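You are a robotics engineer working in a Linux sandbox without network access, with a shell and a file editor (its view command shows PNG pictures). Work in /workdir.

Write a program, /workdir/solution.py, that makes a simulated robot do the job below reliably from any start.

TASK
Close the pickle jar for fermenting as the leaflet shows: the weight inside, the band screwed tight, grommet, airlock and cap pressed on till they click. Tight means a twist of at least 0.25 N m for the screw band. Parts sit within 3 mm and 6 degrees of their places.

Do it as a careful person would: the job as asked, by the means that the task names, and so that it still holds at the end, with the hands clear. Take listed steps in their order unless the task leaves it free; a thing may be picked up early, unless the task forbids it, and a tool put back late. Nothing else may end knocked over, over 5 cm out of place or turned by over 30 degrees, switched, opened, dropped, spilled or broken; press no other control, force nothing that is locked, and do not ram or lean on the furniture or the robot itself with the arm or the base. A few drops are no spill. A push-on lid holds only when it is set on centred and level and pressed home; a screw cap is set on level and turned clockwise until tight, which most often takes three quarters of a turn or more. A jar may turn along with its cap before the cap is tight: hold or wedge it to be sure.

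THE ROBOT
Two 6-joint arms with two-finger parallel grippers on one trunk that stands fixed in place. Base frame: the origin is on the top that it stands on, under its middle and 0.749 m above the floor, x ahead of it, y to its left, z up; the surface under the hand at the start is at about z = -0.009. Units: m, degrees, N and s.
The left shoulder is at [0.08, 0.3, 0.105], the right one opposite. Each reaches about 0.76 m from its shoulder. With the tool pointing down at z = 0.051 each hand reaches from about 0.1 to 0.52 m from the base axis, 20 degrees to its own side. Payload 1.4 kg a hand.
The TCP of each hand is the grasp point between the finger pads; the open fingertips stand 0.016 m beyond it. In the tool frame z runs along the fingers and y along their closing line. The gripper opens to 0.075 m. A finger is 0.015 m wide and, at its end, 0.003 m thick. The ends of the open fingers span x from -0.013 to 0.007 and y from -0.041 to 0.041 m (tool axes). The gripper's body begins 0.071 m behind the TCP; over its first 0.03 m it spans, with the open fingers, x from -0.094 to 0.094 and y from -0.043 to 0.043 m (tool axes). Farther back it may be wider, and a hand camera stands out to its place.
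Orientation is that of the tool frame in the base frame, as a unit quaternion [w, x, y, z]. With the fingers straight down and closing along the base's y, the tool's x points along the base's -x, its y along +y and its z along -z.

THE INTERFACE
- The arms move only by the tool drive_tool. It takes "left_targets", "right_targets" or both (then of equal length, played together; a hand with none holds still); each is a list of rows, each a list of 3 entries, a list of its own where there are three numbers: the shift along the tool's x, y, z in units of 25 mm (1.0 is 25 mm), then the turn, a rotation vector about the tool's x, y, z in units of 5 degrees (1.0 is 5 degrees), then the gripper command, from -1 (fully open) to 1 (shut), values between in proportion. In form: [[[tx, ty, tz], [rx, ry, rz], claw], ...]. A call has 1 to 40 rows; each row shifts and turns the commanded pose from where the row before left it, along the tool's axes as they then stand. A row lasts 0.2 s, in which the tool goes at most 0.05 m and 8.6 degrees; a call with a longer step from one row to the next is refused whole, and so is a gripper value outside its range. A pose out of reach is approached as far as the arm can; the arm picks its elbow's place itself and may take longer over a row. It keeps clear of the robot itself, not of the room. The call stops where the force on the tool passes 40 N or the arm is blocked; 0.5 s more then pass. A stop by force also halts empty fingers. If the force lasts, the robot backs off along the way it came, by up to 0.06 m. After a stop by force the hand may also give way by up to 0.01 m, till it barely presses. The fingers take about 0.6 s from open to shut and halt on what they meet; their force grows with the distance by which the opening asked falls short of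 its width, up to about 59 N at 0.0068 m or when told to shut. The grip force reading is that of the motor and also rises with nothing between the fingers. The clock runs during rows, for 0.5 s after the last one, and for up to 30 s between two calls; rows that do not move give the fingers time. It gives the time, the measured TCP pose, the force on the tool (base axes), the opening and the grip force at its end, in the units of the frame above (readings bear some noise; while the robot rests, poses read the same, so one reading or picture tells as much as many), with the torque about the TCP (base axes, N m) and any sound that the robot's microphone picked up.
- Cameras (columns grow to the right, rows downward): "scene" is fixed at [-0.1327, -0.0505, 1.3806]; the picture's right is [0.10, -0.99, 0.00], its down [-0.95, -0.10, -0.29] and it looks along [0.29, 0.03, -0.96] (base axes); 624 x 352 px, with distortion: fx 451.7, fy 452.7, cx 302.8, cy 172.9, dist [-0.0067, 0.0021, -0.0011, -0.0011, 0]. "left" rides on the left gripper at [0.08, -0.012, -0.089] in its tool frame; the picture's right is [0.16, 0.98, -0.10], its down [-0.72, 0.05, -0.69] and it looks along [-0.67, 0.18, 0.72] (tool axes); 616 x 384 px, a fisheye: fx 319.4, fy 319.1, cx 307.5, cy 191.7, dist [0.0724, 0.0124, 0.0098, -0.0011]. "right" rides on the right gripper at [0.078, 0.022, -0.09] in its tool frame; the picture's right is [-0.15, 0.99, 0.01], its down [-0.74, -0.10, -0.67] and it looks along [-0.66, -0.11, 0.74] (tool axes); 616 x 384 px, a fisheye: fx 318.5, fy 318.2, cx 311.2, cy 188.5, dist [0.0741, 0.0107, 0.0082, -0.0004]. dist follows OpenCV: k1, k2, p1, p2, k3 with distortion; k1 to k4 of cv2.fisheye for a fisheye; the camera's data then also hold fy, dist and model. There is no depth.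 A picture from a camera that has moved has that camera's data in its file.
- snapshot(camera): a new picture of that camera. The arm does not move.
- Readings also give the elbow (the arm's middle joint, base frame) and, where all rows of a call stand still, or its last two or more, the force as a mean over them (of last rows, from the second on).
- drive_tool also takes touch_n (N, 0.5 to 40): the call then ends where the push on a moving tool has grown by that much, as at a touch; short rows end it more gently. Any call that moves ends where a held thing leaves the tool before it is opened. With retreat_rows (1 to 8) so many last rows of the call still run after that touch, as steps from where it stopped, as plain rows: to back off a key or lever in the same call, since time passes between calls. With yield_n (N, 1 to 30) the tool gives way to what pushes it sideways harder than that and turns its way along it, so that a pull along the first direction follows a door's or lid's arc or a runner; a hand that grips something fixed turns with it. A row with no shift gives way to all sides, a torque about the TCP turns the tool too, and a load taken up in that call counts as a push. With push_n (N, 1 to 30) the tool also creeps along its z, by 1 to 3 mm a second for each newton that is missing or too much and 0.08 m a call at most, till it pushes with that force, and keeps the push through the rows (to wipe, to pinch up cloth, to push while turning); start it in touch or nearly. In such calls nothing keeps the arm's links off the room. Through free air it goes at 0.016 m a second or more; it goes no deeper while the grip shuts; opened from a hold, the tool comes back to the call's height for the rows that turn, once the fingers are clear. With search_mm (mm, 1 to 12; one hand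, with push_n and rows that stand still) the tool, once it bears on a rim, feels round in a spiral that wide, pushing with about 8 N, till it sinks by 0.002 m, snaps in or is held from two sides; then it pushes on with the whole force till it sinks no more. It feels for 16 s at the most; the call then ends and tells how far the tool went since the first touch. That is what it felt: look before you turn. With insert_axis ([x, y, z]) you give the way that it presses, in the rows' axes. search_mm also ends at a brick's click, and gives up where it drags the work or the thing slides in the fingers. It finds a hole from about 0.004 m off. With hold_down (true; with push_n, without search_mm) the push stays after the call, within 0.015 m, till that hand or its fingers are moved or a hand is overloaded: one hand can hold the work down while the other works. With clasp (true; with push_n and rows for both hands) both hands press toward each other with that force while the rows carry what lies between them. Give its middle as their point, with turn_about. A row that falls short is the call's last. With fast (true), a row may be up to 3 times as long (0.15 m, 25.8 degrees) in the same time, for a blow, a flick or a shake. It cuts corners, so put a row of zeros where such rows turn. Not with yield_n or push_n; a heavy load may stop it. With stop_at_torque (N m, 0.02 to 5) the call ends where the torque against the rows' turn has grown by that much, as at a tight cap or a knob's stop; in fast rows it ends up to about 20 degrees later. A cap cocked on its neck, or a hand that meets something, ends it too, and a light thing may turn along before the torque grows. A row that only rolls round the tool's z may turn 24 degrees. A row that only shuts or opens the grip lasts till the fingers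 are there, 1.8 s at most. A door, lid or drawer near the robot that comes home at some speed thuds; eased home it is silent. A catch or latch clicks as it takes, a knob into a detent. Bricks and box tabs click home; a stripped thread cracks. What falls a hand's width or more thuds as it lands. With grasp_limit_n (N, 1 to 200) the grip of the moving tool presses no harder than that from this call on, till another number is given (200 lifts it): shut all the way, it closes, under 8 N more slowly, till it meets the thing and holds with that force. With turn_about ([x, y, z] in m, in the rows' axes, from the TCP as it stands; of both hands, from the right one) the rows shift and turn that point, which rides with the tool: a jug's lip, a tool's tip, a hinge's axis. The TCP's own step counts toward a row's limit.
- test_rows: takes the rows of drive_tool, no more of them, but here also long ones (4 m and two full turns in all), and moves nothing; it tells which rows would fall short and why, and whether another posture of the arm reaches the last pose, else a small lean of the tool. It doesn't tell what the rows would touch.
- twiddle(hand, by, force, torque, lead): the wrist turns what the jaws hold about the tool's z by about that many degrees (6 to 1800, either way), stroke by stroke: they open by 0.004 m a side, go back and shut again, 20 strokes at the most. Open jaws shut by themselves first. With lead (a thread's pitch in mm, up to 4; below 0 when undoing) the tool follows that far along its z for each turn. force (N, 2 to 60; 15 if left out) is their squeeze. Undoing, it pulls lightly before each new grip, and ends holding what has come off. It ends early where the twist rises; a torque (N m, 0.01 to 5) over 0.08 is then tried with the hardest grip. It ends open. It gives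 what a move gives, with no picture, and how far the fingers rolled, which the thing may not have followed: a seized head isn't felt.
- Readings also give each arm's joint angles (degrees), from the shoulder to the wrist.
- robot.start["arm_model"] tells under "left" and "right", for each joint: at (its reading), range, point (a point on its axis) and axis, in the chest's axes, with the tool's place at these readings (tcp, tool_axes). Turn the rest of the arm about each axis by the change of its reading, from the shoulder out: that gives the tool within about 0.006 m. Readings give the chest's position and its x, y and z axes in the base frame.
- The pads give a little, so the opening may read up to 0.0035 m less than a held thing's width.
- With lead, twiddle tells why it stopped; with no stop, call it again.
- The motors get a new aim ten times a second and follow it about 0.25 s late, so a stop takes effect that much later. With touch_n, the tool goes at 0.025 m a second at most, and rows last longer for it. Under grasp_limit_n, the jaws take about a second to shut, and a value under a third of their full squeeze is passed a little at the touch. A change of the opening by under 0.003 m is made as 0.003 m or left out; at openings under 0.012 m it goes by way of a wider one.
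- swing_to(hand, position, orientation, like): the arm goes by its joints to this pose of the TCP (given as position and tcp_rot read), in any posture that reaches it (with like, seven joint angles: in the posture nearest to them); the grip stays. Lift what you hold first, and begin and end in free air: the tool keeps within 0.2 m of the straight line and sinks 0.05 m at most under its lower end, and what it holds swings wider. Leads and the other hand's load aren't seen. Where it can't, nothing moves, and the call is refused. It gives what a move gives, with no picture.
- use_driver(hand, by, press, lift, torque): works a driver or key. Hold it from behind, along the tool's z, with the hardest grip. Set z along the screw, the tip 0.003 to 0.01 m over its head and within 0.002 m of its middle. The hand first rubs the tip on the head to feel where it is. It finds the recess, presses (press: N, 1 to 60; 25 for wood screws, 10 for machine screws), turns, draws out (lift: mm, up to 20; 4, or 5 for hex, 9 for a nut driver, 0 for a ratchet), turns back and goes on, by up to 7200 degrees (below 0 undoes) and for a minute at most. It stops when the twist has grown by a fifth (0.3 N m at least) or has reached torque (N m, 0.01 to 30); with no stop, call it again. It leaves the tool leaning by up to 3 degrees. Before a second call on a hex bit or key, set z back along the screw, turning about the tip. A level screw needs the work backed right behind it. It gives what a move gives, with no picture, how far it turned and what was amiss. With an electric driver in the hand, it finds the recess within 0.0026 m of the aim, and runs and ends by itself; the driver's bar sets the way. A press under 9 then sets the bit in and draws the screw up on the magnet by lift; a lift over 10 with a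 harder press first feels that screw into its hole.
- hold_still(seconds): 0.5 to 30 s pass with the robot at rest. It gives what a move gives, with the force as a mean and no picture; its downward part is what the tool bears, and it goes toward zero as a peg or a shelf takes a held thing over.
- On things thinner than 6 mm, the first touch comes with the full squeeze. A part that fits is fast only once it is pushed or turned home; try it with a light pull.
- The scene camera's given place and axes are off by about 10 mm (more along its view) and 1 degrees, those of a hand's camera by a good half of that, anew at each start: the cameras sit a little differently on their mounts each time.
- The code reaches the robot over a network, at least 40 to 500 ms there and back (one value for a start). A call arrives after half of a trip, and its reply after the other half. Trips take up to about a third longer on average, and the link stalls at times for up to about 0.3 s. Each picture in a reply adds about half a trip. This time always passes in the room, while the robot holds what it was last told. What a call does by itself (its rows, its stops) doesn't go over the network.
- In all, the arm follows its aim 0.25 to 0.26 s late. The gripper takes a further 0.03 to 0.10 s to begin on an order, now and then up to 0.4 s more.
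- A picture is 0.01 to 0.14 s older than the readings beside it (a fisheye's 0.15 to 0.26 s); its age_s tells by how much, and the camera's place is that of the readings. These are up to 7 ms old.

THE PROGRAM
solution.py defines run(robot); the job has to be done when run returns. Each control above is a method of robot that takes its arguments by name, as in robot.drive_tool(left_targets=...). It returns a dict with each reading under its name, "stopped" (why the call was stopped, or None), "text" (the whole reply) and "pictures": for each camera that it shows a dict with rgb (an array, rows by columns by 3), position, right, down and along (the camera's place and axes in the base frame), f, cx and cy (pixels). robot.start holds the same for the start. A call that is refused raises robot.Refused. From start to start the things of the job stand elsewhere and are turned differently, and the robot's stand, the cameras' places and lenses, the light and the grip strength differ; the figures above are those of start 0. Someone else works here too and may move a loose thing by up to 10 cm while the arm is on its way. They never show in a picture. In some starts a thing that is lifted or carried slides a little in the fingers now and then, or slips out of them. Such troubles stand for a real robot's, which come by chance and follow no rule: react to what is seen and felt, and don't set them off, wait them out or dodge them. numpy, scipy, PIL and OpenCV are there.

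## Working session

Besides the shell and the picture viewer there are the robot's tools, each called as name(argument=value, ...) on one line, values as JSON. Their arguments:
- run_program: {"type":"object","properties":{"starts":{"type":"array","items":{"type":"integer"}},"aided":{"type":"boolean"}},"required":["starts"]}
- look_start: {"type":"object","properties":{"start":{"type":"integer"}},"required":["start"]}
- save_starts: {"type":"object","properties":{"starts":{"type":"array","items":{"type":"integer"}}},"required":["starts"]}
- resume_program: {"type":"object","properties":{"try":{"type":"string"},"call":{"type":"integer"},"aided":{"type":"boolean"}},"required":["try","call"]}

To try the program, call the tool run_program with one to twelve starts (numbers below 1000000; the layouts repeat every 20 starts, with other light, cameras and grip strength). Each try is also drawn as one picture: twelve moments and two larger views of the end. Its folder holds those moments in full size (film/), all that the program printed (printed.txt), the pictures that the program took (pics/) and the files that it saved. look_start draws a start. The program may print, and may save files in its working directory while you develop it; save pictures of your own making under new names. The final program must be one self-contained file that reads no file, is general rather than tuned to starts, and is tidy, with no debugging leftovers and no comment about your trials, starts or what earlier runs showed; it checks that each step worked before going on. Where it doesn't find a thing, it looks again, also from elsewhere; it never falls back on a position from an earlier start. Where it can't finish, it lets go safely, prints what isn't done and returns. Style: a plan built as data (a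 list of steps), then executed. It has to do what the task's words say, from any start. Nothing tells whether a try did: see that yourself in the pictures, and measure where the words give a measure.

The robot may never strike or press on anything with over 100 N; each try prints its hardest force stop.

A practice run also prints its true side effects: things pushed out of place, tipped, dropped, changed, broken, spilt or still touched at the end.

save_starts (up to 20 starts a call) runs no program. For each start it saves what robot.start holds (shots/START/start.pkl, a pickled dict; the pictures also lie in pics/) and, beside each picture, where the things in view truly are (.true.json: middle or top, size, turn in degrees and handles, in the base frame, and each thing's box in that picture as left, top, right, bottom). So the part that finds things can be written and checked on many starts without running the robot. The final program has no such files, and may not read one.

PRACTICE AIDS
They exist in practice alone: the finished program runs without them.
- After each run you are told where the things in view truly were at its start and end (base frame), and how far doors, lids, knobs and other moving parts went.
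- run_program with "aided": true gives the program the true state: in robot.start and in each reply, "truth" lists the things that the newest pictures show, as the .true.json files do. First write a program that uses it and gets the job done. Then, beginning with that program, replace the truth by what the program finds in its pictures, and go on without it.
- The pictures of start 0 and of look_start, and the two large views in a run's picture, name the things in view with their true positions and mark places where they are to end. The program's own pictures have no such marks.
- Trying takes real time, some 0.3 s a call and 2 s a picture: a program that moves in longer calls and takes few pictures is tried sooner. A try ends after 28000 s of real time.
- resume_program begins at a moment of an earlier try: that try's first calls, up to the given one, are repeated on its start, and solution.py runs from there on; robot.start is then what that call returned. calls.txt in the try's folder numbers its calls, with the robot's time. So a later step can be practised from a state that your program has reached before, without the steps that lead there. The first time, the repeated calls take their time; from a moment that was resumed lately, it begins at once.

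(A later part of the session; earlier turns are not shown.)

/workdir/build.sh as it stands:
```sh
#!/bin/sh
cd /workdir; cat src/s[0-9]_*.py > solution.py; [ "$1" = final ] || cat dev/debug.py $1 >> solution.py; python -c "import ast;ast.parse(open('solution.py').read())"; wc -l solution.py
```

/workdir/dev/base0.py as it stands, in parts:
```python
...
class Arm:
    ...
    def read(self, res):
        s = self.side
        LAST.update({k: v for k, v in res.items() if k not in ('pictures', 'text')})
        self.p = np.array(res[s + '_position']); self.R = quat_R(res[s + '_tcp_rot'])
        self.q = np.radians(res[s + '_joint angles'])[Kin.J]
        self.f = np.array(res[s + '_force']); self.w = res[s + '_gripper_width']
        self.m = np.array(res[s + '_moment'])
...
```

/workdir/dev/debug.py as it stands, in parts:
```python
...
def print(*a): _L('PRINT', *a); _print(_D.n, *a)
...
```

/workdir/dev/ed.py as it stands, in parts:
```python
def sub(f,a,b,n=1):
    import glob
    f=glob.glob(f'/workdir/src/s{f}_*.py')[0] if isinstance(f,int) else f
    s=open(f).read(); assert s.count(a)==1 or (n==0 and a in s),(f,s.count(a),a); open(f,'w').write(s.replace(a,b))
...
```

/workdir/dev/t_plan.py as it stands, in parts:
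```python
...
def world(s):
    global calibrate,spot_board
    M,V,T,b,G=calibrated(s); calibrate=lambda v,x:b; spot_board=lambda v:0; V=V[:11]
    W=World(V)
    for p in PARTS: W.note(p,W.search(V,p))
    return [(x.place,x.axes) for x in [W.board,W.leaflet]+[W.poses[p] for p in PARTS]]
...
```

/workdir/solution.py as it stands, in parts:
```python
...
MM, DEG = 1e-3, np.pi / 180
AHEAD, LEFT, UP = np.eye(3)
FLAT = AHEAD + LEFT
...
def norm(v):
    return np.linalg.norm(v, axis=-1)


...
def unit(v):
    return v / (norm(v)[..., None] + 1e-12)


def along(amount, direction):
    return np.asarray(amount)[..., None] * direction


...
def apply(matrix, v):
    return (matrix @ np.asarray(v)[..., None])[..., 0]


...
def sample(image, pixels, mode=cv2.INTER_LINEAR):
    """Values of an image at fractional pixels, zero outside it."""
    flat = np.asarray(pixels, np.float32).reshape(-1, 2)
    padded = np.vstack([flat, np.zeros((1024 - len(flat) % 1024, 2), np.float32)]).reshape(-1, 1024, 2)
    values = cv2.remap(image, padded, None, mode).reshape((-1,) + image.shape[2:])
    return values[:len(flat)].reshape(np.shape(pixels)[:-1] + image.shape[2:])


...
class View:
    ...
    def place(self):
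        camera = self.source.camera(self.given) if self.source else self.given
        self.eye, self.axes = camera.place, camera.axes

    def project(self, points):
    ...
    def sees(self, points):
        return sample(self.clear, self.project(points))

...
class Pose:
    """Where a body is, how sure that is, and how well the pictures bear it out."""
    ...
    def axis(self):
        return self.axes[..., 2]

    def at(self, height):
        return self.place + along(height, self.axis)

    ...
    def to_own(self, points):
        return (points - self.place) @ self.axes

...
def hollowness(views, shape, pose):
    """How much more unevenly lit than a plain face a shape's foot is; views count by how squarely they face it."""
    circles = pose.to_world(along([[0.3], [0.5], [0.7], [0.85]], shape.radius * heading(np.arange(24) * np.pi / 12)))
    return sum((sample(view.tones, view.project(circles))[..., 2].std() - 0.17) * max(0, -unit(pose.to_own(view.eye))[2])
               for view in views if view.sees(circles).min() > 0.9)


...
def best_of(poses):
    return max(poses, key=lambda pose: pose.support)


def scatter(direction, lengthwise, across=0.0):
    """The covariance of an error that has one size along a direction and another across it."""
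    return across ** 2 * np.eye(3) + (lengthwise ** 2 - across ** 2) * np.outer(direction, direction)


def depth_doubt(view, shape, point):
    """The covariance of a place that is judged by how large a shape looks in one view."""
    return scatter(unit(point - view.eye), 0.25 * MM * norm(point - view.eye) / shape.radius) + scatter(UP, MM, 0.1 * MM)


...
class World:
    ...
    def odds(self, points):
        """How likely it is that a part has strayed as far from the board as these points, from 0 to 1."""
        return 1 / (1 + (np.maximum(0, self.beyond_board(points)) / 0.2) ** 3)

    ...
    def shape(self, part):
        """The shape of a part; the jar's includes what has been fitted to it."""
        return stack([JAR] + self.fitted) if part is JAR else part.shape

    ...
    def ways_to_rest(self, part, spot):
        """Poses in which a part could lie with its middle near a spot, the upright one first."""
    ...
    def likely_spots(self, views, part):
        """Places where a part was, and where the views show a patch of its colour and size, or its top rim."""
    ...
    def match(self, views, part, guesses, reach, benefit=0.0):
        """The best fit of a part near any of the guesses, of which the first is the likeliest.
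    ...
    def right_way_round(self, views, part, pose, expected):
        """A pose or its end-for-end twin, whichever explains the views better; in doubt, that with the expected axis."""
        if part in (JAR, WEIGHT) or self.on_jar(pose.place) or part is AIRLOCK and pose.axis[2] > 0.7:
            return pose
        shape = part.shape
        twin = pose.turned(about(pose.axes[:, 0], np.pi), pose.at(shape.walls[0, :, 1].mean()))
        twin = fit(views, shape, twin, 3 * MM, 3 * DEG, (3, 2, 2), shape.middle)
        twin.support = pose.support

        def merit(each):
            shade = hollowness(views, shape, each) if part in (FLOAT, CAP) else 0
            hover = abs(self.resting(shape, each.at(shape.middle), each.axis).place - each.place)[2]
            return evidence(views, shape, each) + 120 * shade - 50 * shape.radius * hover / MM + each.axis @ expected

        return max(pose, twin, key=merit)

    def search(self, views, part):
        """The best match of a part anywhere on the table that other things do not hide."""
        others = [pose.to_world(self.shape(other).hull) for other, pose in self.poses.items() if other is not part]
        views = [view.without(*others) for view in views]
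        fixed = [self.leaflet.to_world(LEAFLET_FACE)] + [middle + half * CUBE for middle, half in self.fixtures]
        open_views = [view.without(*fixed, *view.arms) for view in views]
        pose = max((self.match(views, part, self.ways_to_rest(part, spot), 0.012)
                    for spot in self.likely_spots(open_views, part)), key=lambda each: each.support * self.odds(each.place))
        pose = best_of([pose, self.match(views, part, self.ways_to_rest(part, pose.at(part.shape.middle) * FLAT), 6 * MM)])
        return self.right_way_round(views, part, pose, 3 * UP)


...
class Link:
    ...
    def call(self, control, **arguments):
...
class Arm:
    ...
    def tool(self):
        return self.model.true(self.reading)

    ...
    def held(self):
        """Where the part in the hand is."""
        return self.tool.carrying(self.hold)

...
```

```bash
cd /workdir && cat src/s5_arm.py src/s6_cell.py
```

```text
# ---------------------------------------------------------------- moving an arm

class Setback(Exception):
    """An attempt went wrong in a way that another attempt may put right."""


class Link:
    """The robot's controls. Counts how often push fits were heard to snap home, and to pop out again."""

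    def __init__(self, robot):
        self.robot, self.snaps, self.pops = robot, 0, 0

    def call(self, control, **arguments):
        try:
            reply = getattr(self.robot, control)(**arguments)
        except self.robot.Refused as refusal:
            raise Setback(f'{control} was refused: {refusal}') from refusal
        heard = str(reply.get('heard'))
        self.snaps += heard.count('snap')
        self.pops += heard.count('pop')
        return reply

    def picture(self, camera):
        return self.call('snapshot', camera=camera)['pictures'][camera]


def stepped(a, b, count):
    return [a + (b - a) * (i + 1) / count for i in range(count)]


class Arm:
    """One arm. The poses that it is given are true ones; its model turns them into commands."""
    WRIST_GIVE = np.array([0, 0, 0, 0.1, 0.1, 0])  # radians for each newton metre

    def __init__(self, link, side):
        self.link, self.side, self.sign = link, side, 1 if side == 'left' else -1
        start = link.robot.start
        self.note(start)
        linkage = Linkage(start['arm_model'][side], np.array(start['chest position']))
        self.model = ArmModel(linkage, self.reading, View(start['pictures'][side]), self.width)
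        self.aim, self.trim, self.adrift, self.opening = self.reading, np.zeros(6), True, FULL_OPENING
        self.load = self.hold = self.dropped = None

    def note(self, reply):
        axes = Rotation.from_quat(np.roll(reply[f'{self.side}_tcp_rot'], -1)).as_matrix()
        self.reading = Pose(np.array(reply[f'{self.side}_position']), axes)
        self.force = np.array(reply.get(f'{self.side}_mean force', reply[f'{self.side}_force']))
        self.moment = np.array(reply[f'{self.side}_moment'])
        self.width = reply[f'{self.side}_gripper_width']

    @property
    def joints(self):
        return self.model.linkage.joints(self.reading.place, self.reading.axes)

    @property
    def tool(self):
        return self.model.true(self.reading)

    @property
    def held(self):
        """Where the part in the hand is."""
        return self.tool.carrying(self.hold)

    def unloaded(self):
        """This arm as it would be with nothing in its hand."""
        arm = copy(self)
        arm.load = None
        return arm

    def slack(self, pose):
        return self.model.slack(self.model.joints(pose))

    def height_over(self, target):
        return (self.tool.place - target.place)[2]

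    def bearing_to(self, point):
        return bearing(point - self.model.linkage.base)

    def look(self):
        return self.model.view(self.link.picture(self.side), self.width)

    def spheres(self, joints, opening):
        """Middles and radii of spheres that cover the hand, its load, the arm and, last of all, its foot."""
        hand = [(*point, 0.029) for point in grid([-0.072, -0.040, -0.005], spread(0.072, 0.036), [-0.09])]
        hand += [(*point, 0.016) for point in grid([-0.083, -0.066], spread(0.051, 0.017), [-0.06])]
        hand += [(*self.model.mount.place, 0.026), (0.03, 0, -0.13, 0.02), (-0.044, 0, -0.125, 0.04)]
        for near, far in zip(FINGER_SECTIONS, FINGER_SECTIONS[1:]):
            for front, _, _, back in stepped(far, near, 4):
                radius = back[1] / 2
                hand += [(x, side * (opening / 2 + radius), front[2] - 1.5 * MM, radius)
                         for side in (1, -1) for x in np.linspace(front[0] + radius, back[0] - radius, 3)]
        if self.load:
            hull = self.load.shape.hull
            hand += [(*point, 0) for point in self.hold.to_world(np.vstack([hull, hull[::2] * [0.5, 0.5, 1]]))]
        hand, tool, chain = np.array(hand), self.model.pose(joints), self.model.skeleton(joints)
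        shares = np.r_[5, 4.5, np.linspace(4, 3, 6), np.linspace(2, 1, 7), 0.5]
        links = np.maximum(0, 1 - abs(shares[:, None] - np.arange(6))) @ chain
        middles = tool.place[..., None, :] + hand[:, :3] @ np.swapaxes(tool.axes, -1, -2)
        droop = 0.25 * np.minimum(0, hand[:, 0]) * np.maximum(0, tool.axes[..., 2, :1])  # of a hand that is pitched back
        return np.concatenate([middles + along(droop, UP), links], -2), np.r_[hand[:, 3], [0.045] * len(shares)]

    def own_room(self, joints, middles, radii):
        """The least gap between the hand's spheres and the arm's own base and upper arm."""
        middles, radii = middles[:, radii < 0.045], radii[radii < 0.045]
        chain = self.model.skeleton(joints)[:, :, None]
        gaps = []
        for a, b, radius in ((chain[:, 0], chain[:, 1], 0.06), (chain[:, 1], chain[:, 2], 0.05)):
            share = np.clip(dot(middles - a, b - a) / dot(b - a, b - a), 0, 1)
            gaps.append(norm(middles - a - along(share, b - a)) - radius - radii)
        return np.min(gaps, (0, 2))

    def within_reach(self, pose):
        """A pose, pitched up about the foot of the load as far as the arm needs in order to reach it."""
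        centre = pose.to_world(self.hold.place) if self.load else pose.place
        pitched = pose.turned(about(heading(self.model.joints(pose)[0] - np.pi / 2), np.arange(60) * DEG), centre)
        return pitched[np.argmax(self.slack(pitched) > DEG)]

    def posture(self, degrees):
        return np.radians(degrees) * [self.sign, 1, 1, 1, self.sign, self.sign]

    def raised(self, joints, height, reach):
        """A posture like the given one, with the tool at least that high and at most that far out."""
        tool = self.model.pose(joints)
        out = (tool.place - self.model.linkage.base) * FLAT
        shift = max(0, height - tool.place[2]) * UP - max(0, norm(out) - reach) * heading(joints[0])
        tool = self.within_reach(tool.shifted(shift))
        return self.model.joints(tool) if shift.any() and self.slack(tool) > 0 else joints

    def path(self, postures):
        """Joint angles, one set for each row, that lead through the postures."""
        rows = []
        for a, b in zip(postures, postures[1:]):
            places, axes = self.model.linkage.pose(np.array([a] + stepped(a, b, 10)))
            turns = norm(turn_vector(np.swapaxes(axes[:-1], 1, 2) @ axes[1:]))
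            count = 10 * max(norm(np.diff(places, axis=0)).max() / 0.025, turns.max() / (7 * DEG))
            rows += stepped(a, b, int(count + 0.99))
        return np.array(rows or postures[-1:])

    def drive(self, aims, **options):
        """Commands a series of poses as they are read. Returns why it stopped early, if it did."""
        claw = 1 - 2 * min(self.opening / FULL_OPENING, 1)
        for first in range(0, len(aims), 40):
            chunk = aims[first:first + 40]
            steps = [after.seen_from(before) for before, after in zip([self.aim] + chunk, chunk)]
            rows = [[(step.place / 0.025).tolist(), (turn_vector(step.axes) / (5 * DEG)).tolist(), claw]
                    for step in steps]
            reply = self.link.call('drive_tool', **{f'{self.side}_targets': rows}, **options)
            self.note(reply)
            self.aim = chunk[-1]
            stop = reply['stopped'] or next((key for key in reply if 'out of reach' in key), '')
            if stop:
                self.aim, self.trim, self.adrift = self.reading, np.zeros(6), True
            if self.load and ('left the tool' in stop or self.width < 0.4 * self.load.grip.width):
                self.dropped, self.load = self.load, None
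                raise Setback(f'the {self.dropped.name} slipped out of the fingers')
            if stop:
                return stop
        return None

    def command(self, target, push=0.0):
        """The aim for a true pose, allowing for how the wrist gives under a downward push."""
        joints = self.model.joints(target)
        levers = (self.model.pose(joints + 1e-4 * np.eye(6)).place - self.model.pose(joints).place)[:, 2] / 1e-4
        joints = np.clip(joints + self.trim - push * levers * self.WRIST_GIVE, *self.model.limits)
        return Pose(*self.model.linkage.pose(joints))

    def line_to(self, aim, pace):
        step = aim.seen_from(self.aim)
        whole = np.r_[step.place, turn_vector(step.axes)]
        count = 1 + int(max(norm(whole[:3]) / pace, norm(whole[3:]) / (5 * DEG)))
        return [self.aim.carrying(Pose(way[:3], turn(way[3:]))) for way in stepped(0, whole, count)]

    def move(self, target, pace=0.012, push=0.0, **options):
        """Goes straight to a pose, by at most pace in each row."""
        target = self.within_reach(target)
        if self.slack(target) < -2 * DEG:
            raise Setback('a pose is out of reach')
        aims = self.line_to(self.command(target, push), pace)
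        return self.drive(aims + aims[-1:] * 2, **options)

    def settle(self, target, tolerance=0.6 * MM, pace=0.012):
        """Goes to a pose in free air and takes out what the soft joints fall short by."""
        target = self.within_reach(target)
        for attempt in range(8):
            stop = self.move(target, pace)
            miss = self.tool.seen_from(target)
            if stop or norm(miss.place) > (0.003 if norm(self.force) > 13 else 0.018):
                raise Setback('the hand met something on its way')
            if max(norm(miss.place), 0.025 * norm(turn_vector(miss.axes))) < max(tolerance, attempt * 0.3 * MM):
                return
            self.trim += (0.8 if attempt < 3 else 0.4) * (self.model.joints(target) - self.joints)
        raise Setback('the hand does not come to rest where it should')

    def lower(self, target, force, beyond):
        """Goes down to a pose, or a little beyond it, till a force or a click ends that. Returns the height left."""
        height, push, friction, snaps = self.height_over(target), 0.0, None, self.link.snaps
        while push < force and self.link.snaps == snaps and self.height_over(target) > -beyond:
            height -= 2 * MM if friction is None or height < 0.012 or push > 3 else 4 * MM
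            aim, before = target.shifted(height * UP), self.tool
            if self.move(aim, push=push) or height < -0.05:
                break
            friction = min(self.force[2], 4.0) if friction is None else friction
            push = max(0.0, self.force[2] - friction)
            if push < 3 and self.height_over(before) < -0.7 * MM:
                centred = self.tool.shifted((aim.place - self.tool.place) * FLAT)
                self.trim += 0.6 * (self.model.joints(centred) - self.joints)
        return self.height_over(target)

    def ease_off(self, target):
        """Rises over a pose till the hand barely pushes down, and returns where it then is."""
        for _ in range(5):
            if self.force[2] < 7:
                break
            self.move(target.shifted((self.height_over(target) - MM) * UP))
        return target.shifted(self.height_over(target) * UP)

    def follow(self, path):
        """Goes along a path of joint angles through free air. If it is stopped, it backs off and returns why."""
        if self.adrift:
            self.aim, self.adrift = self.reading, False
            quaternion = np.roll(Rotation.from_matrix(self.aim.axes).as_quat(), 1)
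            with suppress(Setback):
                self.link.call('swing_to', hand=self.side, position=self.aim.place.tolist(), orientation=quaternion.tolist())
        self.trim = np.zeros(6)
        aims = Pose(*self.model.linkage.pose(path))
        stop = self.drive(self.line_to(aims[0], 0.04) + [aims[i] for i in [*range(1, len(path)), -1, -1]])
        if self.load is not JAR and norm(self.force) > 9 and norm(self.reading.place - self.aim.place) > 8 * MM:
            stop = 'the hand bears on something'
        if stop:
            self.drive(self.line_to(aims[max(0, norm(path - self.joints).argmin() - 3)], 0.012))
        return stop

    def set_fingers(self, opening, force=None):
        self.opening = opening
        self.drive([self.aim] * 2, **({'grasp_limit_n': force} if force else {}))


# ---------------------------------------------------------------- planning and looking

# Joint angles of the left arm in degrees; the right arm mirrors them.
PARKED, ASIDE = (45, 114, -78, -1, 0, 0), (95, 80, -30, -3, 0, 0)
SURVEY = [(28, 106, -85, 0, -42, -83), (-15, 106, -85, 0, -42, -83), (-15, 110, -87, -7, 0, 0),
          (-52, 112, -88, -2, 0, 0), (-62, 106, -85, 0, 42, 83)]
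YAWS = np.arange(-180, 180, 7.5) * DEG
# What the robot wants kept free: a gap between its arms, and a box of this half size round the base of each.
BERTH, GUARD = 0.022, np.array([0.042, 0.1, 0.066])


class Workcell:
    """Both arms and the scene camera, with the moves and looks that every skill is made of."""

    def __init__(self, robot):
        self.link, self.scene_camera, self.world = Link(robot), FixedCamera(), None
        self.arms = [Arm(self.link, 'left'), Arm(self.link, 'right')]
        self.tours = dict.fromkeys(self.arms, 0)
        self.berth = BERTH

    def other(self, arm):
        return self.arms[arm.side == 'left']

    def look(self, arm=None):
        """A view from an arm's camera, or from the scene camera."""
        view = arm.look() if arm else View(self.link.picture('scene'), self.scene_camera)
        view.arms = [body for each in self.arms
                     for body in each.model.bodies(each.joints, each.width)[:2 if each is arm else None]]
        return view

    def room(self, arm, joints, opening=None, ignore=(), low=False, alone=False):
        """The least gap that an arm leaves at each of several postures; if alone, once the other arm is aside."""
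        middles, radii = arm.spheres(joints, max(arm.width, arm.opening) if opening is None else opening)
        other = self.other(arm)
        others, other_radii = other.spheres(other.posture(ASIDE) if alone else other.joints, other.width)
        berth = BERTH if alone else self.berth
        between = [((cdist(points, others) - other_radii).min(1) - radii).min() - berth for points in middles]
        as_read = middles + (arm.model.linkage.pose(joints)[0] - arm.model.pose(joints).place)[:, None]
        guards = [(box_distance(as_read - each.model.linkage.base, GUARD) - radii)[:, radii < 0.045].min(1)
                  for each in self.arms]
        things = self.world.room(middles[:, :-1], radii[:-1], ignore, low & (radii[:-1] < 0.02))
        return np.min([things, arm.own_room(joints, middles, radii), between, *guards], 0)

    def way_out(self, arm, joints):
        """Postures that lead up from a given one, each as far from everything as a short step can get."""
        postures, steps = [joints], 0.015 * inclined((0, 25, 50), 45)
        while len(postures) < 12 and self.room(arm, postures[-1][None]) < 0.03:
            tool = arm.model.pose(postures[-1])
            options = np.array([arm.model.joints(arm.within_reach(tool.shifted(step))) for step in steps])
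            postures.append(options[np.argmax(self.room(arm, options) - (arm.model.slack(options) < 0))])
        return postures

    def routes(self, arm, goal):
        """Yields paths of joint angles to a goal, the low and plain ones first."""
        for exits in (lambda joints: [joints], lambda joints: self.way_out(arm, joints)):
            leaving, arriving = exits(arm.joints), exits(goal)[::-1]
            ends = leaving[-1], arriving[0]
            lowest = min(arm.model.pose(joints).place[2] for joints in ends)
            for height, reach in [(-1, 1), *product(np.arange(lowest + 0.02, 0.39, 0.025), (1, 0.26, 0.2))]:
                raised = [arm.raised(joints, height, 1) for joints in ends]
                drawn_in = [arm.raised(joints, height, reach) for joints in ends]
                yield arm.path([*leaving, raised[0], *drawn_in, raised[1], *arriving])

    def route(self, arm, goal):
        """The first path to a goal that keeps well clear of everything, or else the clearest one, or None."""
        ends = np.array([arm.joints, goal])
        if not self.world:
            return arm.path(ends)
        end_rooms, end_places = self.room(arm, ends) - MM, arm.model.pose(ends).place * FLAT
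        best, best_lack = None, np.inf
        for path in self.routes(arm, goal):
            room, gone = self.room(arm, path), cdist(arm.model.pose(path).place * FLAT, end_places)
            lack = (np.minimum(0.015, (end_rooms + 0.3 * gone).min(1)) - room).max()
            if lack < 0:
                return path
            if lack < best_lack and room.min() > min(3 * MM, end_rooms.min() - 2 * MM):
                best, best_lack = path, lack
        return best

    def travel(self, arm, goal):
        """Moves an arm to a posture, after the other one if that is in the way."""
        if self.world and self.room(arm, goal[None]) < min(0.012, self.room(arm, goal[None], alone=True)):
            self.make_way(arm, goal)
        path = self.route(arm, goal)
        if path is None:
            self.make_way(arm, goal)
            path = self.route(arm, goal)
        self.pursue(arm, path)

    def make_way(self, arm, goal):
        """Parks the other arm, or leans it right aside if an arm has to work near its shoulder."""
        other, ends = self.other(arm), arm.model.pose(np.array([arm.joints, goal])).place
        self.park(other, ASIDE if norm((ends - other.model.linkage.base) * FLAT).min() < 0.3 else PARKED)

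    def park(self, arm, posture=PARKED):
        if min(abs(arm.posture(each) - arm.joints).max() for each in (posture, ASIDE)) > 5 * DEG:
            self.pursue(arm, self.route(arm, arm.posture(posture)))

    def pursue(self, arm, path):
        if path is None:
            raise Setback('there is no free way for the arm')
        if arm.follow(path):
            self.berth = min(self.berth + 0.015, 0.05)
            raise Setback('the arm was stopped on its way')

    def best_posture(self, arm, tools, costs, rate):
        """The index and the cost of the best of an array of tool poses; rate gives more costs for those in reach."""
        joints = arm.model.joints(tools)
        slack = arm.model.slack(joints)
        costs = costs + abs(joints[:, 4]) + 0.7 * abs(joints[:, 5]) + 3 * np.maximum(0, 8 * DEG - slack)
        usable = np.flatnonzero((slack > 2 * DEG) & np.isfinite(costs))
        if not len(usable):
            return 0, np.inf
        costs = costs[usable] + rate(tools[usable], joints[usable])
        return usable[costs.argmin()], costs.min()

    def watch(self, arm, point, beside=None):
        """Aims an empty hand's camera at a point between its open fingers, across the view of the other hand."""
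        yaws, pitches, distances = grid(YAWS[::2], np.arange(3, 45, 8) * DEG, np.arange(0.19, 0.4, 0.02)).T
        axes, eye = hand_axes(yaws, pitches), arm.model.mount.place
        rays = apply(axes, unit([0.018, 0, 0.03] - eye))
        tools = Pose(point - along(distances, rays) - apply(axes, eye), axes)
        other = self.other(arm)
        costs = 20 * distances
        if beside:
            costs += 4 * dot(rays, unit(point - other.model.camera_on(other.tool).place)) ** 2
        others, radii = other.spheres(other.joints, other.width)

        def rate(poses, joints):
            lines = point + along(np.arange(0.04, 0.18, 0.02)[:, None], unit(poses.place + apply(poses.axes, eye) - point))
            hidden = (cdist(lines.reshape(-1, 3), others) - radii).reshape(len(lines), len(joints), -1).min((0, 2))
            hidden = np.minimum(hidden, self.world.room(np.swapaxes(lines[1:], 0, 1), 0))
            cramped = self.room(arm, joints, FULL_OPENING) < 0.014
            return np.where(cramped, np.inf, 150 * np.maximum(0, 0.02 - hidden) + 0.2 * abs(joints - arm.joints).sum(1))

        index, cost = self.best_posture(arm, tools, costs, rate)
        if np.isfinite(cost):
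            arm.opening = FULL_OPENING
            self.travel(arm, arm.model.joints(tools[index]))
        return np.isfinite(cost)

    def tour(self, arm):
        """Views of the table from an empty hand, from somewhat different places each time."""
        views, veer = [], (0, 8, -7, 4)[self.tours[arm] % 4] * DEG * np.eye(6)[0]
        self.tours[arm] += 1
        arm.opening = 0.0
        for joints in arm.posture(SURVEY) + veer:
            with suppress(Setback):
                if not self.world or self.room(arm, joints[None], alone=True) > 0.012:
                    self.travel(arm, joints)
                    views.append(self.look(arm))
        self.park(arm)
        return views

    def survey(self, _):
        """Looks over the table from many places, calibrates the arms and finds the parts."""
        self.world = None
        for arm in self.arms:
            arm.opening = 0.0
            arm.follow(arm.path([arm.joints, arm.raised(arm.joints, 0.2, 1), arm.raised(arm.joints, 0.27, 0.22),
                                 arm.posture(PARKED)]))
        views = [self.look()] + [view for arm in self.arms for view in self.tour(arm)]
        world = World(views, self.arms)
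        if sum(world.note(part, world.search(views, part)) for part in PARTS) < len(PARTS) - 2:
            raise Setback('too few of the parts were seen')
        self.world = world

    def close_view(self, point):
        """A view of a point from the nearest empty hand that can get one."""
        for arm in sorted(self.arms, key=lambda each: norm(each.model.linkage.base - point)):
            if not arm.load and self.watch(arm, point):
                return self.look(arm)
        raise Setback('no hand can get a close view')

    def find(self, part):
        """Looks for a part: from where the cameras are, from all round, and from close to whatever might be it."""
        world, views = self.world, [self.look(arm) for arm in (None, *self.arms)]
        for arm in (None, *(each for each in self.arms if not each.load)):
            with suppress(Setback):
                views += self.tour(arm) + [self.look()] if arm else []
            world.poses[part] = likeliest = world.search(views, part)
            if likeliest.support * world.odds(likeliest.place) > 1.5 * part.proof:
                return
            with suppress(Setback):
                if likeliest.support > 0.4 * part.proof:
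                    middle = likeliest.at(part.shape.middle)
                    views.append(self.close_view(middle))
                    seen = world.match(views[-1:], part, world.ways_to_rest(part, middle), 0.014)
                    if world.note(part, world.right_way_round(views[-1:], part, seen, 2 * likeliest.axis), 1.2):
                        return
        if not world.note(part, world.poses.pop(part)):
            raise Setback(f'the {part.name} is nowhere to be seen')
```

```bash
cd /workdir && cat src/s7_hands.py; cat dev/ed.py; sed -n 1,40p src/s1_geom.py
```

```text
# ---------------------------------------------------------------- taking and setting down

LIGHT_GRIP, FIRM_GRIP = 8, 50  # newtons
TIPPED = 7 * DEG  # a part that seems to lean less than this stands level
AWKWARD, HOPELESS = 16, 40  # the costs of a poor grip, and of a part that cannot be gripped at all
STEEP = 42 * DEG  # the greatest pitch of the hand at which it can press a part down


def crowding(room):
    """The cost of leaving little room round the hand."""
    return np.where(room < 1.5 * MM, np.inf, 300 * np.maximum(0, 0.012 - room))


def stretching(joints):
    """The cost of a nearly straight elbow, with which the hand cannot be placed finely."""
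    return 7 * np.maximum(0, joints[:, 2] + 52 * DEG)


class Handler(Workcell):
    """Picks parts up however they lie, and sets them down."""

    def __init__(self, robot):
        super().__init__(robot)
        self.failed_grips = []

    @contextmanager
    def trying(self, tool):
        """Remembers a grip if what is done with it fails, so that another one is tried next."""
        self.failed_grips.append(tool)
        yield
        self.failed_grips.pop()

    def pitch_costs(self, arm, part, foot):
        """Pitches of the hand from a part's axis, and their costs, if its foot has to be held at a given place.

        With no such place, they tell how hard it will be to stand the part upright.
        """
        if foot is None:
            pitches = np.arange(-145, 170, 5)
            return pitches * DEG, abs(pitches - 10) / 12 + np.interp(abs(pitches), (50, 70, 135, 170), (0, 9, 9, 17))
        pitches = np.arange(10, 68 if part is AIRLOCK else 40, 2) * DEG
        axes = hand_axes(arm.bearing_to(foot), pitches)
        pitches = pitches[arm.slack(Pose(foot + part.grip.height * UP - apply(axes, PINCH), axes)) > 6 * DEG]
        return pitches, 8 * pitches

    def choose_grip(self, arm, part, foot, near=0.0):
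        """The cost of the best grip on a part, and its tool pose. near is the cost of moving the joints."""
        pose, grip = self.world.poses[part], part.grip
        pitches, costs = self.pitch_costs(arm, part, foot)
        if not len(pitches):
            return np.inf, None
        axes = frame(pose.axis) @ hand_axes(*grid(YAWS, pitches).T)
        slant = np.minimum(abs(axes[:, 2, 1]) * grip.opening / 2, (3 + 3 * norm(pose.axis * FLAT) ** 2) * MM)
        pinch, lowest = pose.at(grip.height), pose.to_world(part.shape.hull)[:, 2].min() + 2 * MM + PINCH_HEIGHT + slant
        tools = Pose(pinch - apply(axes, PINCH + arm.sign * grip.offset * LEFT), axes)
        tools = tools.shifted(along(np.maximum(0, lowest - pinch[2]), UP))
        from_above = (axes[:, 2, 2] < -0.6) & (axes[:, 2, 0] < (0.42 if grip.offset else 0.65))
        costs = np.where(from_above, np.tile(costs, len(YAWS)) + 150 * slant, np.inf)
        for failed in self.failed_grips:
            costs += 3 * (norm(tools.place - failed.place) < 0.04) * (abs(axes[..., 1] @ failed.axes[:, 1]) > 0.92)
        ignore = [part, JAR] if self.world.on_jar(pinch) else [part]

        def rate(poses, joints):
            backed = arm.model.joints(poses.shifted(-0.025 * poses.axis))
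            room = np.minimum(*(self.room(arm, each, grip.opening, ignore, low=True, alone=True)
                                for each in (joints, backed)))
            return crowding(room) + stretching(joints) + near * abs(joints - arm.joints).sum(1)

        index, cost = self.best_posture(arm, tools, costs, rate)
        return cost + 4 * abs(norm((pose.place - arm.model.linkage.base) * FLAT) - 0.3), tools[index]

    def grip_cost(self, part, foot):
        return min(HOPELESS, *(self.choose_grip(arm.unloaded(), part, foot)[0] for arm in self.arms))

    def fetch_cost(self, part, foot):
        """How hard it is to get a part into a good grip, at once or by way of setting it down elsewhere."""
        cost = self.grip_cost(part, foot)
        return cost if cost < 7 else min(cost, 5 + self.grip_cost(part, None))

    def examine(self, arm, part):
        """Looks at a part from close by and notes how it lies. Tells whether it stands level on the ground."""
        world, view = self.world, self.look(arm)
        known = world.poses.pop(part)
        guesses = world.ways_to_rest(part, known.at(part.shape.middle)) + [known]
        pose = world.right_way_round([view], part, world.match([view], part, guesses, 0.014, 0.7), 2 * known.axis)
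        if pose.support < 2 * part.proof:
            pose = best_of([pose, world.search([view], part)])
        if not world.note(part, pose):
            raise Setback(f'the {part.name} is not where it was')
        middle = pose.at(part.shape.middle)
        level = world.ways_to_rest(part, middle * FLAT)[0]
        if angle_between(pose.axis, UP) > TIPPED or abs(level.place - pose.place)[2] > 6 * MM:
            return False
        world.poses[part] = Pose(middle - part.shape.middle * UP, np.eye(3), doubt=depth_doubt(view, part.shape, middle))
        self.weigh_height(part, level.place[2], 1.5 * MM)
        return True

    def weigh_height(self, part, height, doubt):
        """Corrects where a picture showed a part to be by what else is known of the height of its foot."""
        pose = self.world.poses[part]
        pose.place = blend([(pose.place, pose.doubt), (pose.place * FLAT + height * UP, scatter(UP, doubt, 0.1))])

    def grasp(self, part, foot=None, leeway=HOPELESS - AWKWARD):
        """Grips a part so that its foot can be held at a given place, and returns the arm.

        Returns None if that is worse by more than leeway than setting the part down elsewhere first.
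        """
        for _ in range(4):
            offers = {arm: self.choose_grip(arm, part, foot) for arm in self.arms}
            arm = min(offers, key=lambda each: offers[each][0])
            cost, planned = offers[arm]
            if cost > min(AWKWARD, self.fetch_cost(part, foot)) + leeway:
                return None
            self.make_way(arm, arm.model.joints(planned))
            arm.opening = part.grip.opening
            with self.trying(planned):
                self.travel(arm, arm.model.joints(arm.within_reach(planned.shifted(-0.045 * planned.axis))))
            level = self.examine(arm, part)
            cost, tool = self.choose_grip(arm, part, foot, near=2)
            change = tool.seen_from(planned)
            if np.isfinite(cost) and norm(change.place) < 0.02 and norm(turn_vector(change.axes)) < 20 * DEG:
                with self.trying(tool):
                    self.close_on(arm, part, tool, level)
                return arm
        raise Setback(f'the pictures do not agree on how the {part.name} lies')

    def close_on(self, arm, part, tool, level):
        """Brings the open fingers from close by to a tool pose, and shuts them on the part."""
        grip = part.grip
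        arm.settle(tool.shifted(-0.008 * tool.axis), 1.5 * MM)
        if level and part not in (JAR, WEIGHT, AIRLOCK) and self.can_touch_ground(arm, part, tool):
            tool = self.feel_ground(arm, part, tool)
        else:
            arm.move(tool, pace=4 * MM)
            if arm.force[2] > 9 and arm.height_over(tool) < 4 * MM:
                tool = tool.shifted((arm.height_over(tool) + MM) * UP)
        for _ in range(3):
            arm.settle(tool, MM, pace=4 * MM)
            arm.set_fingers(0.0, LIGHT_GRIP)
            if arm.height_over(tool) < 1.5 * MM:
                break
            arm.set_fingers(grip.opening)
        hold = self.world.poses[part].seen_from(arm.tool)
        arm.set_fingers(0.0, grip.force)
        if not 0.5 * grip.width < arm.width < grip.width + 0.01:
            raise Setback(f'the fingers did not close on the {part.name}')
        del self.world.poses[part]
        centring = (arm.sign * grip.offset - hold.at(grip.tip)[1]) * LEFT
        arm.load, arm.hold = part, Pose(hold.place + centring, frame(hold.axis))

    def take(self, part, *terms):
        """Grasps a part on the given terms and lifts it. Returns the arm, or None."""
        arm = self.grasp(part, *terms)
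        if arm:
            tool = arm.tool
            with self.trying(tool):
                arm.move(tool.shifted(0.014 * UP), pace=5 * MM)
                arm.move(tool.shifted(0.03 * UP))
            self.check_hold(arm, self.look(arm), lengthwise=0.5 * MM, across=3 * MM)
        return arm

    def can_touch_ground(self, arm, part, tool):
        lowered = arm.model.joints(tool.shifted(-part.grip.tip * UP))
        return -0.65 < tool.axes[2, 0] < 0.45 and self.room(arm, lowered[None], ignore=[part], low=True) > MM

    def feel_ground(self, arm, part, tool):
        """Touches the ground beside a part with the open fingers, and corrects the part's place and the grip by that."""
        pose = self.world.poses[part]
        error, before = arm.lower(tool.shifted(-part.grip.tip * UP), 4, 5 * MM), pose.place
        if error > max(5 * MM, part.grip.tip):
            raise Setback(f'the fingers did not come down beside the {part.name}')
        if abs(error) < 5 * MM:
            self.weigh_height(part, before[2] + error, 0.2 * MM)
        return tool.shifted(pose.place - before)

    def check_hold(self, arm, view, lengthwise=1.5 * MM, across=0.6 * MM, proof=0.0):
        """Sees how the part sits between the fingers, given how sure its place along and across its axis is."""
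        part, tool, held = arm.load, arm.tool, arm.held
        if arm.width < 0.8 * part.grip.width:
            return
        swings = turn(grid(spread(12, 12) if part.grip.offset else [0], spread(40, 4), [0]) * DEG)
        guesses = [held] + [tool.carrying(arm.hold.turned(each, PINCH)) for each in swings]
        tip = part.grip.tip
        seen = sight(view, part.shape, guesses, 7 * MM, part.grip.play, tip)
        if seen.support > max(proof, part.proof):
            slide, doubt, prior = seen.at(tip) - held.at(tip), seen.doubt[:3, :3], scatter(held.axis, lengthwise, across)
            if slide @ np.linalg.solve(doubt + prior, slide) > 5:
                prior += scatter(tool.axes[:, 1], 0.0, 4 * MM)
            arm.hold = seen.shifted(blend([(np.zeros(3), doubt), (-slide, prior)])).seen_from(tool)

    def let_go(self, arm, target, pushing=False):
        """Opens the fingers, unless pushing only after easing off, and lifts the hand. Notes where the part was left."""
        part, rest = arm.load, target.shifted(arm.height_over(target) * UP) if pushing else arm.ease_off(target)
        self.world.poses[part], arm.load = arm.held, None
        arm.set_fingers(part.grip.width + 0.009)
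        arm.move(rest.shifted(0.016 * UP), pace=6 * MM)
        arm.move(rest.shifted(0.016 * UP - 0.03 * rest.axis))

    def holding_at(self, arm, pose):
        """The tool pose, facing away from the arm's base, that holds its load at a pose."""
        tool = Pose(pose.place, frame(pose.axis)).carrying(upright(np.zeros(3)).seen_from(arm.hold))
        yaw = arm.bearing_to(pose.place) + np.pi / 2 - bearing(tool.axes[:, 1])
        return tool.turned(about(pose.axis, yaw), pose.place)

    def spot_costs(self, part, spots, arms):
        """How bad places are for standing a part: crowded, on the board's edge, near the mast or out of best reach."""
        world = self.world
        spots = spots * FLAT + along(world.ground(spots), UP)
        room = world.room(spots[..., None, :] + along([0.04, 0.11], UP), np.array([0, 0.04]), [part], low=True)
        reach = np.max([abs(norm(spots - arm.model.linkage.base) - 0.37) for arm in arms], 0)
        return (reach + 0.8 * np.maximum(0, part.shape.radius + 0.065 - room) + (room < part.shape.radius + 0.022)
                + (abs(world.beyond_board(spots)) < part.shape.radius + 8 * MM) + np.maximum(0, 0.25 - spots[..., 0]))

    def free_spots(self, part, arms, count):
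        chart = Chart(0.01, np.array([[0.21, -0.3], [0.45, 0.31]]))
        return [spot + self.world.ground(spot) * UP
                for spot, _ in chart.peaks(-self.spot_costs(part, chart.points, arms), count, 0.035)]

    def regrip_cost(self, part, pose):
        """How hard it would be to stand a part up that is left at a pose: the airlock on the jar, others anywhere."""
        poses = self.world.poses
        poses[part] = pose
        cost = self.grip_cost(part, poses[JAR].at(part.seat + 0.02) if part is AIRLOCK and JAR in poses else None)
        del poses[part]
        return cost

    def way_down(self, arm, spot, drop, lying):
        """The cost of the best way to leave the held part at a spot, letting it fall by drop, and its tool pose."""
        part, outward = arm.load, heading(arm.bearing_to(spot))
        level, yaws = self.holding_at(arm, upright(spot)), about(UP, YAWS[::4 if lying else 2])
        if lying:
            onward = [self.regrip_cost(part, self.world.resting(part.shape, spot, axis)) for axis in yaws @ outward]
            costs = {side * (90 * DEG + miss): np.roll(onward, len(yaws) // 2 * (side < 0)) + 10 * abs(miss)
                     for side in (1, -1) for miss in spread(20, 10) * DEG}
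        else:
            costs = {tilt: np.full(len(yaws), 14 * abs(tilt) / part.shape.toppling)
                     for tilt in spread(0.75 * part.shape.toppling, 5 * DEG)}
        tools = []
        for tipping in about(np.cross(UP, outward), list(costs)):
            rest = self.world.resting(part.shape, spot, tipping @ UP)
            tools.append(level.turned(tipping, spot).shifted(rest.place - spot + drop * UP).turned(yaws, spot))
        tools = Pose(np.vstack([tool.place for tool in tools]), np.vstack([tool.axes for tool in tools]))

        def rate(_, joints):
            return crowding(self.room(arm, joints, part.grip.opening, low=True, alone=True)) + stretching(joints)

        index, cost = self.best_posture(arm, tools, np.concatenate(list(costs.values())), rate)
        return cost, tools[index]

    def set_down(self, arm, spot=None):
        """Stands the held part on a free spot as nearly upright as the hand can hold it, or else lays it down."""
        part = arm.load
        spots = self.free_spots(part, [arm], 2) + self.free_spots(part, self.arms, 2) if spot is None else [spot]
        lyings = {AIRLOCK: [True], GROMMET: [False, True], FLOAT: [False, True]}.get(part, [False])
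        for drop, lying in product([0] if part is JAR else [0, 0.02, 0.045, 0.07, 0.09, 0.11, 0.13], lyings):
            cost, target = min((self.way_down(arm, each, drop, lying) for each in spots), key=lambda way: way[0])
            if np.isfinite(cost):
                self.travel(arm, arm.model.joints(arm.within_reach(target.shifted(0.025 * UP))))
                arm.settle(target.shifted(8 * MM * UP), 2 * MM)
                arm.lower(target, 10 if part is JAR else 3, 6 * MM)
                return self.let_go(arm, target)
        self.leave(arm)
        raise Setback(f'there is no way to stand the {part.name} up')

    def leave(self, arm):
        """Lowers the held part on to whatever is under it, and lets go."""
        target = arm.tool.shifted((self.world.table - arm.held.place[2]) * UP)
        arm.lower(target, 6, 6 * MM)
        self.let_go(arm, target)

    def rearrange(self, part):
        """Moves a part that cannot be gripped well as it lies, or else a neighbour that is in the way."""
        poses = self.world.poses
        gaps = {each: norm((pose.place - poses[part].place) * FLAT) for each, pose in poses.items()
                if each is part or each not in (AIRLOCK, JAR)}
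        for each in sorted(gaps, key=gaps.get):
            arm = gaps[each] < 0.11 and self.take(each)
            if arm:
                with self.trying(arm.tool):
                    return self.set_down(arm)
        del poses[part]
        raise Setback(f'there is no way to grip the {part.name}')

    def fetch(self, part, foot):
        """Gets a part into a hand, in a grip in which its foot can be brought to a place. Returns the arm."""
        for arm in self.arms:
            tool = arm.load is part and self.holding_at(arm, upright(foot))
            if tool and arm.slack(tool) > 2 * DEG and angle_between(tool.axis, -UP) < STEEP:
                return arm
            if arm.load:
                self.set_down(arm)
        if part not in self.world.poses:
            self.find(part)
        for leeway in (0, 3, 6, 12):
            arm = self.take(part, foot, leeway)
            if arm:
                return arm
            self.rearrange(part)
        raise Setback(f'there is no good grip on the {part.name}')
def sub(f,a,b,n=1):
    import glob
    f=glob.glob(f'/workdir/src/s{f}_*.py')[0] if isinstance(f,int) else f
    s=open(f).read(); assert s.count(a)==1 or (n==0 and a in s),(f,s.count(a),a); open(f,'w').write(s.replace(a,b))
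def between(f,a,b,new):
    """replace from start of a up to start of b"""
    import glob
    f=glob.glob(f'/workdir/src/s{f}_*.py')[0] if isinstance(f,int) else f
    s=open(f).read(); assert s.count(a)==1,(f,s.count(a),a); i=s.index(a); j=s.index(b,i+len(a)) if b else len(s); open(f,'w').write(s[:i]+new+s[j:])
"""Closes a pickle jar for fermenting with a two-armed robot.

The program surveys the table, calibrates both arms against what their cameras see, and then
works through PLAN. Lengths are metres and angles radians, unless a name or comment says otherwise.
"""
from contextlib import contextmanager, suppress
from copy import copy
from dataclasses import dataclass
from itertools import product

import cv2
import numpy as np
from scipy.optimize import least_squares
from scipy.spatial.distance import cdist
from scipy.spatial.transform import Rotation

MM, DEG = 1e-3, np.pi / 180
AHEAD, LEFT, UP = np.eye(3)
FLAT = AHEAD + LEFT
FULL_OPENING = 0.075


# ---------------------------------------------------------------- geometry

def norm(v):
    return np.linalg.norm(v, axis=-1)


def dot(a, b):
    return (a * b).sum(-1)


def unit(v):
    return v / (norm(v)[..., None] + 1e-12)


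def along(amount, direction):
    return np.asarray(amount)[..., None] * direction
```

```bash
cd /workdir/dev && cat > e.py <<'EOF'
from ed import *
sub(2,"""    return sum((sample(view.tones, view.project(circles))[..., 2].std() - 0.17) * max(0, -unit(pose.to_own(view.eye))[2])
               for view in views if view.sees(circles).min() > 0.9)""",
"""    return sum((sample(view.tones, view.project(circles))[..., 2].std() - 0.17)
               * max(0, -unit(pose.to_own(view.eye))[2]) for view in views if view.sees(circles).min() > 0.9)""")
sub(2,"""    return scatter(unit(point - view.eye), 0.25 * MM * norm(point - view.eye) / shape.radius) + scatter(UP, MM, 0.1 * MM)""",
"""    ray = point - view.eye
    return scatter(unit(ray), 0.25 * MM * norm(ray) / shape.radius) + scatter(UP, MM, 0.1 * MM)""")
sub(4,'"""A pose or its end-for-end twin, whichever explains the views better; in doubt, that with the expected axis."""',
'"""A pose or its end-for-end twin, whichever explains the views better; in doubt, the expected way up."""')
sub(4,"""        pose = max((self.match(views, part, self.ways_to_rest(part, spot), 0.012)
                    for spot in self.likely_spots(open_views, part)), key=lambda each: each.support * self.odds(each.place))
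        pose = best_of([pose, self.match(views, part, self.ways_to_rest(part, pose.at(part.shape.middle) * FLAT), 6 * MM)])
        return self.right_way_round(views, part, pose, 3 * UP)""",
"""        found = [self.match(views, part, self.ways_to_rest(part, spot), 0.012)
                 for spot in self.likely_spots(open_views, part)]
        rough = max(found, key=lambda pose: pose.support * self.odds(pose.place))
        fine = self.match(views, part, self.ways_to_rest(part, rough.at(part.shape.middle) * FLAT), 6 * MM)
        return self.right_way_round(views, part, best_of([rough, fine]), 3 * UP)""")
sub(5,"""        droop = 0.25 * np.minimum(0, hand[:, 0]) * np.maximum(0, tool.axes[..., 2, :1])  # of a hand that is pitched back
""","""        pitched_back = np.maximum(0, tool.axes[..., 2, :1])
        droop = 0.25 * np.minimum(0, hand[:, 0]) * pitched_back
""")
sub(5,"""            quaternion = np.roll(Rotation.from_matrix(self.aim.axes).as_quat(), 1)
            with suppress(Setback):
                self.link.call('swing_to', hand=self.side, position=self.aim.place.tolist(), orientation=quaternion.tolist())""",
"""            quaternion = np.roll(Rotation.from_matrix(self.aim.axes).as_quat(), 1).tolist()
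            with suppress(Setback):
                self.link.call('swing_to', hand=self.side, position=self.aim.place.tolist(), orientation=quaternion)""")
sub(6,"""            lines = point + along(np.arange(0.04, 0.18, 0.02)[:, None], unit(poses.place + apply(poses.axes, eye) - point))
""","""            to_eyes = unit(poses.place + apply(poses.axes, eye) - point)
            lines = point + along(np.arange(0.04, 0.18, 0.02)[:, None], to_eyes)
""")
sub(7,"""        world.poses[part] = Pose(middle - part.shape.middle * UP, np.eye(3), doubt=depth_doubt(view, part.shape, middle))
""","""        foot = middle - part.shape.middle * UP
        world.poses[part] = Pose(foot, np.eye(3), doubt=depth_doubt(view, part.shape, middle))
""")
sub(7,'''"""Touches the ground beside a part with the open fingers, and corrects the part's place and the grip by that."""''',
'''"""Touches the ground beside a part with the open fingers, and corrects its place and the grip by that."""''')
sub(7,"""            slide, doubt, prior = seen.at(tip) - held.at(tip), seen.doubt[:3, :3], scatter(held.axis, lengthwise, across)
""","""            slide = seen.at(tip) - held.at(tip)
            doubt, prior = seen.doubt[:3, :3], scatter(held.axis, lengthwise, across)
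""")
sub(7,'"""Opens the fingers, unless pushing only after easing off, and lifts the hand. Notes where the part was left."""',
'"""Eases off unless told to keep pushing, opens the fingers and lifts the hand. Notes where the part is."""')
EOF
python e.py && cd .. && awk 'length>120 {print FILENAME":"FNR": "$0}' src/*.py; ./build.sh final
cat > /tmp/unused.py <<'EOF'
import ast,re,collections
s=open('/workdir/solution.py').read()
t=ast.parse(s)
names=collections.Counter(re.findall(r'[A-Za-z_]\w*',s))
for n in ast.walk(t):
    if isinstance(n,(ast.FunctionDef,ast.ClassDef)) and names[n.name]<2: print('unused def',n.name)
loads=collections.Counter(n.id for n in ast.walk(t) if isinstance(n,ast.Name) and isinstance(n.ctx,ast.Load))
attrs=collections.Counter(n.attr for n in ast.walk(t) if isinstance(n,ast.Attribute) and isinstance(n.ctx,ast.Load))
for n in ast.walk(t):
    if isinstance(n,(ast.FunctionDef,ast.ClassDef)) and not loads[n.name] and not attrs[n.name]: print('never loaded',n.name)
    if isinstance(n,ast.Attribute) and isinstance(n.ctx,ast.Store) and not attrs[n.attr]: print('attr never read',n.attr,n.lineno)
    if isinstance(n,ast.alias) and not loads[(n.asname or n.name).split('.')[0]]: print('import',n.name)
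for n in t.body:
    if isinstance(n,ast.Assign):
        for x in ast.walk(n.targets[0]):
            if isinstance(x,ast.Name) and not loads[x.id]: print('const',x.id)
for f in ast.walk(t):
    if isinstance(f,ast.FunctionDef):
        l={n.id for n in ast.walk(f) if isinstance(n,ast.Name) and isinstance(n.ctx,ast.Load)}
        for n in ast.walk(f):
            if isinstance(n,ast.Name) and isinstance(n.ctx,ast.Store) and n.id not in l and n.id!='_': print('local',f.name,n.id)
        for a in f.args.args:
            if a.arg not in l and a.arg not in('self','_','cls'): print('arg',f.name,a.arg)
import builtins
stores={n.id for n in ast.walk(t) if isinstance(n,ast.Name) and isinstance(n.ctx,ast.Store)}|{n.name for n in ast.walk(t) if isinstance(n,(ast.FunctionDef,ast.ClassDef))}|{n.arg for n in ast.walk(t) if isinstance(n,ast.arg)}|{(n.asname or n.name) for n in ast.walk(t) if isinstance(n,ast.alias)}|{n.name for n in ast.walk(t) if isinstance(n,ast.ExceptHandler)}
print('undefined',[k for k in loads if k not in stores and not hasattr(builtins,k)])
EOF
python /tmp/unused.py; grep -n "open(\|truth\|import " solution.py
```

```text
2160 solution.py
unused def __getitem__
never loaded __getitem__
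arg edges view
undefined []
6:from contextlib import contextmanager, suppress
7:from copy import copy
8:from dataclasses import dataclass
9:from itertools import product
11:import cv2
12:import numpy as np
13:from scipy.optimize import least_squares
14:from scipy.spatial.distance import cdist
15:from scipy.spatial.transform import Rotation
```

```bash
cd /workdir && rm -rf src_029 && cp -r src src_029 && cp solution.py final_029.py
```

```text
(no output)
```

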